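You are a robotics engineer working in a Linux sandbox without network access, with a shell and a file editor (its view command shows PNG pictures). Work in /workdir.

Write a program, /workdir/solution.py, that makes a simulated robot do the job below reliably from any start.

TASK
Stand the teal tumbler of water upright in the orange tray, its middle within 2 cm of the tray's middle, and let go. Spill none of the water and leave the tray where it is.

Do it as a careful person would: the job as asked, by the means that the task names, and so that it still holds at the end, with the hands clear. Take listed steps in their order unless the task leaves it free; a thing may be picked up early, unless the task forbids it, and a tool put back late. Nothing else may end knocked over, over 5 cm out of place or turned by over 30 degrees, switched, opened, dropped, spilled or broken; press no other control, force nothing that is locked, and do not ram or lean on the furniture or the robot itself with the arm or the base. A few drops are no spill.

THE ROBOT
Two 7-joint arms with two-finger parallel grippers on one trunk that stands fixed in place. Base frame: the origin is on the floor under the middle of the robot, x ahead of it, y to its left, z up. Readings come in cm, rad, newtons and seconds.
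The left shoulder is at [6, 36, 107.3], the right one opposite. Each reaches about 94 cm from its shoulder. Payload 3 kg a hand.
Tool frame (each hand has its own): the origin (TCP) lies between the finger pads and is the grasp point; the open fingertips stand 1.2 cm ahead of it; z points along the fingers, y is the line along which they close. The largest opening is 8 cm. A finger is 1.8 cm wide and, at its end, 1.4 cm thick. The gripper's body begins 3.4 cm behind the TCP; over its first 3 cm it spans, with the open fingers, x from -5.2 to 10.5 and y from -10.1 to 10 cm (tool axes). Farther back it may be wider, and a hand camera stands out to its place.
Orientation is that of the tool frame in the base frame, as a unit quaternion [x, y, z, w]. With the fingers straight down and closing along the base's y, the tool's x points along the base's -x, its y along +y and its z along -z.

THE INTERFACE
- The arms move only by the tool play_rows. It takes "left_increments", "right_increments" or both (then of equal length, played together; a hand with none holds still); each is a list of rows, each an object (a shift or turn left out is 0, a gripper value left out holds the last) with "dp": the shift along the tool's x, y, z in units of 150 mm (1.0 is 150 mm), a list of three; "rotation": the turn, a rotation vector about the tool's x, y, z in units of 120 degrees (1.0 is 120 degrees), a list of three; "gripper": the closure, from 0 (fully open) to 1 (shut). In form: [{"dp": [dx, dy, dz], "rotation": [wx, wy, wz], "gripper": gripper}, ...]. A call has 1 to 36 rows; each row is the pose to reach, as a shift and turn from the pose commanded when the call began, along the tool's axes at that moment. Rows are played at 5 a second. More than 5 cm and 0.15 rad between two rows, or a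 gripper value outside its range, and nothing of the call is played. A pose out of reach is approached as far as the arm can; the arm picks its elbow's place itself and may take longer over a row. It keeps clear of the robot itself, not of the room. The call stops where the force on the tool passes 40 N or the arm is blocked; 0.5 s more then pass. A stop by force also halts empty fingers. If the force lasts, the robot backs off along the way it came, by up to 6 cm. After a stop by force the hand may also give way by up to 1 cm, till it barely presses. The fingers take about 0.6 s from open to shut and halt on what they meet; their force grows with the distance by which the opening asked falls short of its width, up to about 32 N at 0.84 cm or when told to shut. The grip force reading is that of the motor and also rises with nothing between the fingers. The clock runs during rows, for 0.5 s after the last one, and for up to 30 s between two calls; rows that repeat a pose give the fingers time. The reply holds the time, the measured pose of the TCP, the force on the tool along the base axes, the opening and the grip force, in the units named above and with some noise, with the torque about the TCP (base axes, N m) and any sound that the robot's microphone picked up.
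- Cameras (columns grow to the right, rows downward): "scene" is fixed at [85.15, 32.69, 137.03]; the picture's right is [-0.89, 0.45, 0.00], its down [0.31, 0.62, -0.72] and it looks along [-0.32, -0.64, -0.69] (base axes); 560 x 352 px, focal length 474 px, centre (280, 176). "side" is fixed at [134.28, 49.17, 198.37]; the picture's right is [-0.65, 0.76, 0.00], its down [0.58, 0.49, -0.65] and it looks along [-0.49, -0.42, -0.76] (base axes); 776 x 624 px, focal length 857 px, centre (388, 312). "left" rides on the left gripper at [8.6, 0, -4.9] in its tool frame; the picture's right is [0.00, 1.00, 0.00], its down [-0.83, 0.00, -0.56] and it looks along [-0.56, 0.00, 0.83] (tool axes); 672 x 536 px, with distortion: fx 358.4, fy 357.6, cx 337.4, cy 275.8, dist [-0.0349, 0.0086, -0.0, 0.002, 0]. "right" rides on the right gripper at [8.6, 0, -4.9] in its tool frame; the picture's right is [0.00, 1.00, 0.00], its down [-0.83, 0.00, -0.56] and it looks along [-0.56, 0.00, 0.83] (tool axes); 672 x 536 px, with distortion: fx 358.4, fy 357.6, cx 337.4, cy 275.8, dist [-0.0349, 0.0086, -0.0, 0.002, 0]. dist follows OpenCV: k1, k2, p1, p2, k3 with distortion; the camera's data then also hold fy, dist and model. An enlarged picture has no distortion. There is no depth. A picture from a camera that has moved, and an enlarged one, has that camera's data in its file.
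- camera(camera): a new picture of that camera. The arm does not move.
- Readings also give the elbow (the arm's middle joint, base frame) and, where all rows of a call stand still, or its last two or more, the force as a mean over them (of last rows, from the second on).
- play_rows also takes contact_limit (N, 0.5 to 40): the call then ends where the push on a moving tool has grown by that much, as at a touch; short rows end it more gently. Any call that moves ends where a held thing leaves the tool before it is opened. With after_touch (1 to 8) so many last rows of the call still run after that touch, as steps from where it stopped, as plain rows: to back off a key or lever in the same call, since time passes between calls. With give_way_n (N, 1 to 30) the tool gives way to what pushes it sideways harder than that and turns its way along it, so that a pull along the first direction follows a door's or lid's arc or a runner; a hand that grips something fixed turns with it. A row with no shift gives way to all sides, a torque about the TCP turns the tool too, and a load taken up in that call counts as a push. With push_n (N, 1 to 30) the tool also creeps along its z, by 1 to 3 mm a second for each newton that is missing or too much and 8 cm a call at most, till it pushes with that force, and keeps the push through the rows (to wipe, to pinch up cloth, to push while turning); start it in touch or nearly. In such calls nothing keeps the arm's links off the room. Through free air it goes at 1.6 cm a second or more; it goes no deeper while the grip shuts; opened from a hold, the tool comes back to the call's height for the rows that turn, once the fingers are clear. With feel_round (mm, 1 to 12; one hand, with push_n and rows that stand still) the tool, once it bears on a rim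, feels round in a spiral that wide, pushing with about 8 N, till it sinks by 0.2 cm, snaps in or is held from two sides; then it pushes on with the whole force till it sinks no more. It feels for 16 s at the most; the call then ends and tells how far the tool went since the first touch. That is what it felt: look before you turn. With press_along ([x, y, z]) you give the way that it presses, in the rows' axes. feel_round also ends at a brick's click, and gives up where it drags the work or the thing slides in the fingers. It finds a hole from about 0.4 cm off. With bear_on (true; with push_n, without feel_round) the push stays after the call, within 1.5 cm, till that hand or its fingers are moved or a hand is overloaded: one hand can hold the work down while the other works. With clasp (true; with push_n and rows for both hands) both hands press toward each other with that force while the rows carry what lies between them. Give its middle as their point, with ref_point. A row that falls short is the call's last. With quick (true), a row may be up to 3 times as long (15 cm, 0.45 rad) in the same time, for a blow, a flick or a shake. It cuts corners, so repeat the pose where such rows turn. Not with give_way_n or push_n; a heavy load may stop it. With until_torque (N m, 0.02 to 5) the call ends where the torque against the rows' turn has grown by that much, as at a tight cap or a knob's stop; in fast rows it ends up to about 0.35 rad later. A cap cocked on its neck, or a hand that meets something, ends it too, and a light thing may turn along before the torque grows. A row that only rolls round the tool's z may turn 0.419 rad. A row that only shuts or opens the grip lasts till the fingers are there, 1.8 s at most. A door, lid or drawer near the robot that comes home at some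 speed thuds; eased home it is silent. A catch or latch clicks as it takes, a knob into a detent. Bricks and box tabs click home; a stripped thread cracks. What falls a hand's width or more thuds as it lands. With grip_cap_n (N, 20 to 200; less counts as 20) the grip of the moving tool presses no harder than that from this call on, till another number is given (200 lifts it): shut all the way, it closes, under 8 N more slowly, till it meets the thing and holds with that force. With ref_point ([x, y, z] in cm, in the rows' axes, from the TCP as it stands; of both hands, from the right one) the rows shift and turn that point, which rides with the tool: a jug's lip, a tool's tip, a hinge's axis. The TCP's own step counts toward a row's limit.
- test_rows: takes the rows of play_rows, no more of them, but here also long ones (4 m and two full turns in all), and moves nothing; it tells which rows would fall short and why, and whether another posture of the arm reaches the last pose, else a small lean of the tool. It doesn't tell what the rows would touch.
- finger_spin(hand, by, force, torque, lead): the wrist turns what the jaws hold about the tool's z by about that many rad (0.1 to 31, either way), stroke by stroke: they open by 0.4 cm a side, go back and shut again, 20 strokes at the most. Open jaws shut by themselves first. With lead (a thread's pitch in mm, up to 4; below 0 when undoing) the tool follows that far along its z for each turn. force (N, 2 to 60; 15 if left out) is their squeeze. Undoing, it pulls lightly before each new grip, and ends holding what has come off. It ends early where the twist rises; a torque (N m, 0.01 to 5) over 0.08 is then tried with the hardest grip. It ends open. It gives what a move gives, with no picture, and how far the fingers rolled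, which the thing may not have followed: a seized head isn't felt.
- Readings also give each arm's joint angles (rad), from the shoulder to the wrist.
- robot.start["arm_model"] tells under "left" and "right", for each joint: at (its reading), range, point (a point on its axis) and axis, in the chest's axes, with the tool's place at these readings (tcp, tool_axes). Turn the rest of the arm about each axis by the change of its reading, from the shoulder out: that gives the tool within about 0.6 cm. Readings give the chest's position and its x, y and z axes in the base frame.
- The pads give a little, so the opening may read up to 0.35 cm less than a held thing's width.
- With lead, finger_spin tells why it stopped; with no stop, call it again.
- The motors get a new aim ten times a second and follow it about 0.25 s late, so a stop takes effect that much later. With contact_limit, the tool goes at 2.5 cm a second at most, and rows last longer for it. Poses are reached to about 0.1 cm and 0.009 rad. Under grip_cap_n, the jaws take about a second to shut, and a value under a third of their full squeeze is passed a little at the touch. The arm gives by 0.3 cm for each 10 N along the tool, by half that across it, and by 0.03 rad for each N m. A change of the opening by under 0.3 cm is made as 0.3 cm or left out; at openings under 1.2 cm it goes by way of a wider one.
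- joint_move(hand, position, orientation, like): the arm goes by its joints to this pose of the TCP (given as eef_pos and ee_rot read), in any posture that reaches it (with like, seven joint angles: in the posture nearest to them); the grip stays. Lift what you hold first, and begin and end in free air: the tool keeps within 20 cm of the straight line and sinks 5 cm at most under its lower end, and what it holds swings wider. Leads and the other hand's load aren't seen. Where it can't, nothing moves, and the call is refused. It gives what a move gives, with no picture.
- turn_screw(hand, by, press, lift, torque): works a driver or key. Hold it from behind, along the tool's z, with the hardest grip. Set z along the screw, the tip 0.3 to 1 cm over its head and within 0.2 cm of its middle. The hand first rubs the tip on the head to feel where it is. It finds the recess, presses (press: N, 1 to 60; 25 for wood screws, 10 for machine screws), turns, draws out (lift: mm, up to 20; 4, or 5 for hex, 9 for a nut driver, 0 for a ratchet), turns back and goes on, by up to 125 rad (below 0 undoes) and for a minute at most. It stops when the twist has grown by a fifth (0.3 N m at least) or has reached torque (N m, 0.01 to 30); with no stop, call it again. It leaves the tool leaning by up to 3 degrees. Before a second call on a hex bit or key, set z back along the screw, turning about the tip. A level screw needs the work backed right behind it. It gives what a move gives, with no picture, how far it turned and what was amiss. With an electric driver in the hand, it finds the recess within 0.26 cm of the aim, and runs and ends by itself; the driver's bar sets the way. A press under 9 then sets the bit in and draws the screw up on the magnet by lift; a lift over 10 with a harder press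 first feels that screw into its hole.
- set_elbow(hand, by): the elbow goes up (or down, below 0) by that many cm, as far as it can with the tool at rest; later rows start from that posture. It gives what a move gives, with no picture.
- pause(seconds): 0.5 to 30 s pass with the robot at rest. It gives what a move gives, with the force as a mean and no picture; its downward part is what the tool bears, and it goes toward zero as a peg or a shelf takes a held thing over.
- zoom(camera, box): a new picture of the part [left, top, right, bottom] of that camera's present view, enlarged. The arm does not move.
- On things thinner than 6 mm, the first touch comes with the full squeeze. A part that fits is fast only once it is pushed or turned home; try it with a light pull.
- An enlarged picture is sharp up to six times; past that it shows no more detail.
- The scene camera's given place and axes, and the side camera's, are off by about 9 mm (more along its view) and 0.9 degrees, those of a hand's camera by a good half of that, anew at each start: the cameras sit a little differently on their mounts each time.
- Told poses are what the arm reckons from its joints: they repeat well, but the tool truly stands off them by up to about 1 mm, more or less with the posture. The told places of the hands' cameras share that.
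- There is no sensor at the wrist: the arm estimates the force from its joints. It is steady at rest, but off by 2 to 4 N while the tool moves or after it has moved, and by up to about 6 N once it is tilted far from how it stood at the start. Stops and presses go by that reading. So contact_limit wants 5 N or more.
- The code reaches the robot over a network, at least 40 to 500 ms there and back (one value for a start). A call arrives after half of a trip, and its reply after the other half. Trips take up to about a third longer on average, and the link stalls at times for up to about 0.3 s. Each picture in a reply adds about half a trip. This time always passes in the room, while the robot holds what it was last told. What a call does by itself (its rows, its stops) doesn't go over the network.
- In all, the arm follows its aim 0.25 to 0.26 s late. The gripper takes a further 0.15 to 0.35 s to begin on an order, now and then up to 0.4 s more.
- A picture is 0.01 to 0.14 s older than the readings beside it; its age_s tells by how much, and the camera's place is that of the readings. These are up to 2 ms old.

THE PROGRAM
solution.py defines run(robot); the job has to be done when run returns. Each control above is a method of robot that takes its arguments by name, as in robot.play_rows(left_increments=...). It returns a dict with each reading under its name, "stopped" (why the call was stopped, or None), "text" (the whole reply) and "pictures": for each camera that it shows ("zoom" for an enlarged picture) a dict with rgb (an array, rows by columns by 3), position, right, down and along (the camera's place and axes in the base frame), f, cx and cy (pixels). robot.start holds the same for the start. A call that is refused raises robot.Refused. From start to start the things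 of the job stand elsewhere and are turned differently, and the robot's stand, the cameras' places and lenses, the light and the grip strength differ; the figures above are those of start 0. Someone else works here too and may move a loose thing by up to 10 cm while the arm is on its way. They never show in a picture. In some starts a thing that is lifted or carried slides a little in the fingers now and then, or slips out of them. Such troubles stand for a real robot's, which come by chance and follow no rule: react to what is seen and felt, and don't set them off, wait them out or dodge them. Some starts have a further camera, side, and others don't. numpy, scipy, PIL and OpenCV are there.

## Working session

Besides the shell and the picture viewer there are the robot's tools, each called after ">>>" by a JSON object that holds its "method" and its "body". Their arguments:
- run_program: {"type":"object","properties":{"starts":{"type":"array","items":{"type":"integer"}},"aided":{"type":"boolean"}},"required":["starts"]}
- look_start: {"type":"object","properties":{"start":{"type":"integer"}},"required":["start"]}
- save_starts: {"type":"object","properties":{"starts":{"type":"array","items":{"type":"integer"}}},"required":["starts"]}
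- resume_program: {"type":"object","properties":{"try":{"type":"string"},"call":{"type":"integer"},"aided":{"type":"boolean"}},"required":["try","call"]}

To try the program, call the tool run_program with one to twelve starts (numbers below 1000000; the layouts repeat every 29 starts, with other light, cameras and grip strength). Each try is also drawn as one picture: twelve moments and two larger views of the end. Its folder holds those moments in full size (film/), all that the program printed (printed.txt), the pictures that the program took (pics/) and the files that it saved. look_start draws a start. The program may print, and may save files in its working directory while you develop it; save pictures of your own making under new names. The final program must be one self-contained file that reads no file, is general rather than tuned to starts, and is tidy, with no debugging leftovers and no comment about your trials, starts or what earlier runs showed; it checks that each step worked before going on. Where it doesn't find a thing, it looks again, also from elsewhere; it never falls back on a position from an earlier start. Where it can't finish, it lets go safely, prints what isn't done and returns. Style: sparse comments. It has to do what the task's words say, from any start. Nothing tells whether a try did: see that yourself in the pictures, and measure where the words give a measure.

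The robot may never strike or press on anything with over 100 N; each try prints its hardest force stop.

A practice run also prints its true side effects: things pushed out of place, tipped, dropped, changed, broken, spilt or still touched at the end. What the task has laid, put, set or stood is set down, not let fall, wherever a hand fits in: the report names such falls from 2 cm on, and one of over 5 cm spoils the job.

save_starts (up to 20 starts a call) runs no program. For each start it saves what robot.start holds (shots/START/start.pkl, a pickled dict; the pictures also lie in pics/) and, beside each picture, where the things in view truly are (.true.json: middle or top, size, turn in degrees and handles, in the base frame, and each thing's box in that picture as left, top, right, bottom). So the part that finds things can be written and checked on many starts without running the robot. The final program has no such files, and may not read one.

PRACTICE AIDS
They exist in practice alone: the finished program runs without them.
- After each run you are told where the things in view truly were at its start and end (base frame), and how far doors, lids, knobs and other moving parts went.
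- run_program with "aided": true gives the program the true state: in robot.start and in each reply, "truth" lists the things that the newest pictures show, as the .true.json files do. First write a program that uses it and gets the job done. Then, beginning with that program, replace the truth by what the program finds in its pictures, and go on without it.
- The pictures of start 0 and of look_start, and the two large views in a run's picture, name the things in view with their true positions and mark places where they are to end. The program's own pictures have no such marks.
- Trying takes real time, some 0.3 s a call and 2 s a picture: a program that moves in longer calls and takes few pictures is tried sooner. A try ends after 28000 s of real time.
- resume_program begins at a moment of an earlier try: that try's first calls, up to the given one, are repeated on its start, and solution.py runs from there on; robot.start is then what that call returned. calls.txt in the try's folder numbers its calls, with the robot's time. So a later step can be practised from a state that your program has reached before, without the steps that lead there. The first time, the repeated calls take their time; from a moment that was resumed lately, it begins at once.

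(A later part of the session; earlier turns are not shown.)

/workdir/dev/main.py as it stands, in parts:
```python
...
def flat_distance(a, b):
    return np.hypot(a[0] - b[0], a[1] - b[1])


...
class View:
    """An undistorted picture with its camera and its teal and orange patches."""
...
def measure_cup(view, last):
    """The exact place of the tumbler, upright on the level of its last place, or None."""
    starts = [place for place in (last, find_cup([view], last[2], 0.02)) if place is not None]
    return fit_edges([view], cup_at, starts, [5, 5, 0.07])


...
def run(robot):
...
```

```bash
cd /workdir && cat > dev/t_nudge.py <<'EOF'
import sys, glob, json, numpy as np, cv2
sys.path.insert(0,'dev')
import main as M
np.set_printoptions(precision=2, suppress=True)
def load(f):
    j=json.load(open(f[:-4]+'.json'))
    A=np.array([j['right'],j['down'],j['along']]); R=(np.linalg.inv(M.CAMERA_AXES)@A).T
    return f,j,np.array(j['position'])-R@M.CAMERA_PLACE,R
def one(run):
    P=[load(f) for f in sorted(glob.glob(run+'/pics/*.png')) if f.endswith(('left.png','right.png'))]
    out=[]
    for i in range(len(P)-3):
        a,b,c,d=P[i:i+4]
        if abs(a[2][2]-b[2][2]-4.5)<0.6 and abs(M.flat_distance(b[2],c[2])-3.5)<0.6 and abs(M.flat_distance(c[2],d[2])-2.5)<0.7:
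            fwd=d[3][:,2]*[1,1,0]; fwd/=np.linalg.norm(fwd)
            level=65.1 if b[2][2]<73.25 or True else 65.5
            seen=[]
            for f,j,t,R in (b,c,d):
                j=dict(j,rgb=cv2.imread(f)[...,::-1])
                seen.append(M.measure_cup(M.View(j),np.r_[d[2][:2],level]))
            mv=[np.nan if s is None or seen[0] is None else (s-seen[0])@fwd for s in seen[1:]]
            out.append(f'{run[5:]} {d[0].split("/")[-1]:14s} tcp z {b[2][2]:.2f} {c[2][2]:.2f} {d[2][2]:.2f}  rise {d[2][2]-c[2][2]:+.2f}  cup fwd {mv[0]:+.2f} {mv[1]:+.2f}  last {mv[1]-mv[0]:+.2f}')
    return out
from multiprocessing import Pool
if __name__=='__main__':
    with Pool(2) as P:
        for o in P.imap(one,sorted(sum((glob.glob(f'runs/{x}*') for x in sys.argv[1:]),[]))):
            for l in o: print(l)
EOF
python dev/t_nudge.py 020 021 022 023 024 | sort -k5 -n
```

```text
024_start232 037_right.png  tcp z 72.30 72.24 72.45  rise +0.22  cup fwd -0.04 +0.65  last +0.69
024_start232 081_right.png  tcp z 72.53 72.52 72.62  rise +0.10  cup fwd -0.04 -0.14  last -0.10
022_start221 036_left.png   tcp z 72.63 72.58 72.62  rise +0.04  cup fwd -0.11 -0.24  last -0.13
022_start221 088_left.png   tcp z 72.74 72.79 72.74  rise -0.04  cup fwd -1.49 -1.62  last -0.13
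024_start239 038_right.png  tcp z 72.78 72.90 72.87  rise -0.03  cup fwd -0.05 -0.14  last -0.09
021_start219 034_left.png   tcp z 72.82 72.79 72.81  rise +0.02  cup fwd -0.01 -0.06  last -0.05
021_start220 039_right.png  tcp z 72.86 72.77 72.84  rise +0.07  cup fwd -0.09 -0.22  last -0.13
020_start211 036_left.png   tcp z 72.88 72.91 72.87  rise -0.04  cup fwd -0.07 -0.14  last -0.07
020_start201 036_left.png   tcp z 72.89 72.77 72.86  rise +0.09  cup fwd -0.10 -0.17  last -0.07
020_start204 039_right.png  tcp z 72.89 72.86 72.99  rise +0.13  cup fwd -0.08 -0.16  last -0.08
020_start210 036_right.png  tcp z 72.91 72.92 72.97  rise +0.05  cup fwd -0.11 -0.20  last -0.09
022_start224 037_left.png   tcp z 72.94 73.00 73.00  rise -0.00  cup fwd -0.05 -0.09  last -0.04
022_start222 038_right.png  tcp z 72.96 72.96 73.02  rise +0.06  cup fwd -0.07 -0.16  last -0.09
021_start216 036_left.png   tcp z 72.97 72.84 72.95  rise +0.11  cup fwd -0.12 -0.29  last -0.17
022_start226 036_right.png  tcp z 72.97 72.94 72.95  rise +0.01  cup fwd +0.12 -0.15  last -0.27
021_start217 037_right.png  tcp z 72.98 72.95 72.93  rise -0.03  cup fwd -0.19 -0.31  last -0.12
024_start230 036_left.png   tcp z 72.99 72.97 72.95  rise -0.02  cup fwd -0.12 -0.21  last -0.09
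021_start212 140_left.png   tcp z 73.00 72.91 73.00  rise +0.09  cup fwd -0.08 -0.20  last -0.11
020_start203 039_right.png  tcp z 73.01 72.93 72.90  rise -0.02  cup fwd -0.09 -0.15  last -0.05
021_start212 089_left.png   tcp z 73.01 72.97 72.97  rise -0.01  cup fwd -0.10 -0.17  last -0.08
022_start228 036_left.png   tcp z 73.01 72.99 73.06  rise +0.07  cup fwd -0.12 -0.17  last -0.04
023_start226 036_right.png  tcp z 73.01 72.86 73.00  rise +0.13  cup fwd -0.19 -0.20  last -0.01
024_start235 036_left.png   tcp z 73.01 73.06 73.03  rise -0.03  cup fwd -0.21 -0.22  last -0.01
024_start240 034_left.png   tcp z 73.01 73.04 73.04  rise -0.00  cup fwd -0.23 -0.42  last -0.18
020_start206 036_left.png   tcp z 73.04 73.07 73.03  rise -0.05  cup fwd -0.09 -0.14  last -0.05
021_start212 036_left.png   tcp z 73.05 73.02 73.11  rise +0.08  cup fwd -0.07 -0.14  last -0.07
024_start230 095_left.png   tcp z 73.05 73.03 73.13  rise +0.10  cup fwd -0.14 -0.23  last -0.10
024_start233 037_right.png  tcp z 73.05 72.95 72.97  rise +0.01  cup fwd -0.11 -0.19  last -0.08
022_start227 036_left.png   tcp z 73.06 73.14 73.09  rise -0.05  cup fwd -0.08 -0.18  last -0.09
024_start236 086_left.png   tcp z 73.07 73.10 73.07  rise -0.03  cup fwd +0.13 -0.17  last -0.30
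024_start237 035_left.png   tcp z 73.07 73.08 73.07  rise -0.01  cup fwd -0.01 -0.08  last -0.08
020_start200 036_right.png  tcp z 73.08 73.05 73.03  rise -0.02  cup fwd -0.11 -0.19  last -0.09
024_start229 090_right.png  tcp z 73.08 73.09 73.06  rise -0.03  cup fwd -0.09 -0.20  last -0.11
020_start204 089_right.png  tcp z 73.09 73.08 73.02  rise -0.06  cup fwd -0.08 -0.15  last -0.07
020_start209 036_left.png   tcp z 73.10 73.04 73.07  rise +0.03  cup fwd -0.12 -0.29  last -0.17
024_start238 036_left.png   tcp z 73.10 73.08 73.13  rise +0.05  cup fwd -0.17 -0.28  last -0.12
021_start215 036_right.png  tcp z 73.11 73.04 73.11  rise +0.06  cup fwd +0.02 -0.25  last -0.27
024_start236 032_right.png  tcp z 73.11 73.06 73.13  rise +0.07  cup fwd +0.04 -0.05  last -0.09
020_start208 037_left.png   tcp z 73.12 73.05 73.06  rise +0.00  cup fwd -0.04 -0.18  last -0.14
024_start229 039_right.png  tcp z 73.12 73.15 73.13  rise -0.01  cup fwd -0.08 -0.23  last -0.15
020_start205 036_left.png   tcp z 73.13 73.08 73.13  rise +0.05  cup fwd -0.08 -0.08  last +0.00
020_start207 032_right.png  tcp z 73.13 73.16 73.02  rise -0.14  cup fwd +0.02 -0.01  last -0.03
021_start213 036_left.png   tcp z 73.13 73.03 73.09  rise +0.07  cup fwd -0.02 -0.04  last -0.02
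022_start225 036_left.png   tcp z 73.13 73.12 73.12  rise +0.01  cup fwd -0.02 -0.16  last -0.14
024_start234 037_left.png   tcp z 73.14 73.13 73.05  rise -0.07  cup fwd +0.47 -0.32  last -0.80
020_start202 034_left.png   tcp z 73.15 72.99 73.10  rise +0.11  cup fwd -0.23 -0.21  last +0.03
020_start200 086_right.png  tcp z 73.20 73.19 73.16  rise -0.03  cup fwd -0.11 -0.21  last -0.11
021_start214 036_left.png   tcp z 73.20 73.12 73.19  rise +0.07  cup fwd -0.11 -0.25  last -0.14
024_start231 035_left.png   tcp z 73.29 73.19 73.23  rise +0.04  cup fwd -0.32 +0.11  last +0.42
020_start207 084_left.png   tcp z 73.32 73.27 73.37  rise +0.10  cup fwd -0.01 -0.08  last -0.06
022_start223 093_right.png  tcp z 73.39 73.34 73.30  rise -0.04  cup fwd -0.05 -0.10  last -0.05
022_start226 092_right.png  tcp z 73.42 73.46 73.49  rise +0.03  cup fwd -0.19 -0.32  last -0.14
022_start223 039_right.png  tcp z 73.44 73.41 73.40  rise -0.01  cup fwd +0.02 -0.05  last -0.07
022_start223 144_right.png  tcp z 73.45 73.51 73.46  rise -0.06  cup fwd -0.10 -0.11  last -0.01
023_start223 039_right.png  tcp z 73.48 73.50 73.49  rise -0.01  cup fwd -0.03 -0.07  last -0.04
021_start218 034_left.png   tcp z 73.50 73.51 73.52  rise +0.01  cup fwd -0.04 -0.04  last +0.00
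```

```bash
cd /workdir && cmp solution.py runs/024_start240/solution.py && echo "identical to the tried file"; grep -nE "open\(|pickle|truth|imread|imwrite|sleep|TODO" solution.py; grep -n "print(" solution.py; wc -l solution.py
```

```text
identical to the tried file
689:                print("Setback:", trouble)
700:        print("Not done: the tumbler is not known to stand in the middle of the tray;", trouble)
702:        print("The tumbler stands in the middle of the tray.")
704:        print(f"It was dropped on the way, from up to about {job.fall:.0f} cm, so water may have been spilt.")
704 solution.py
```

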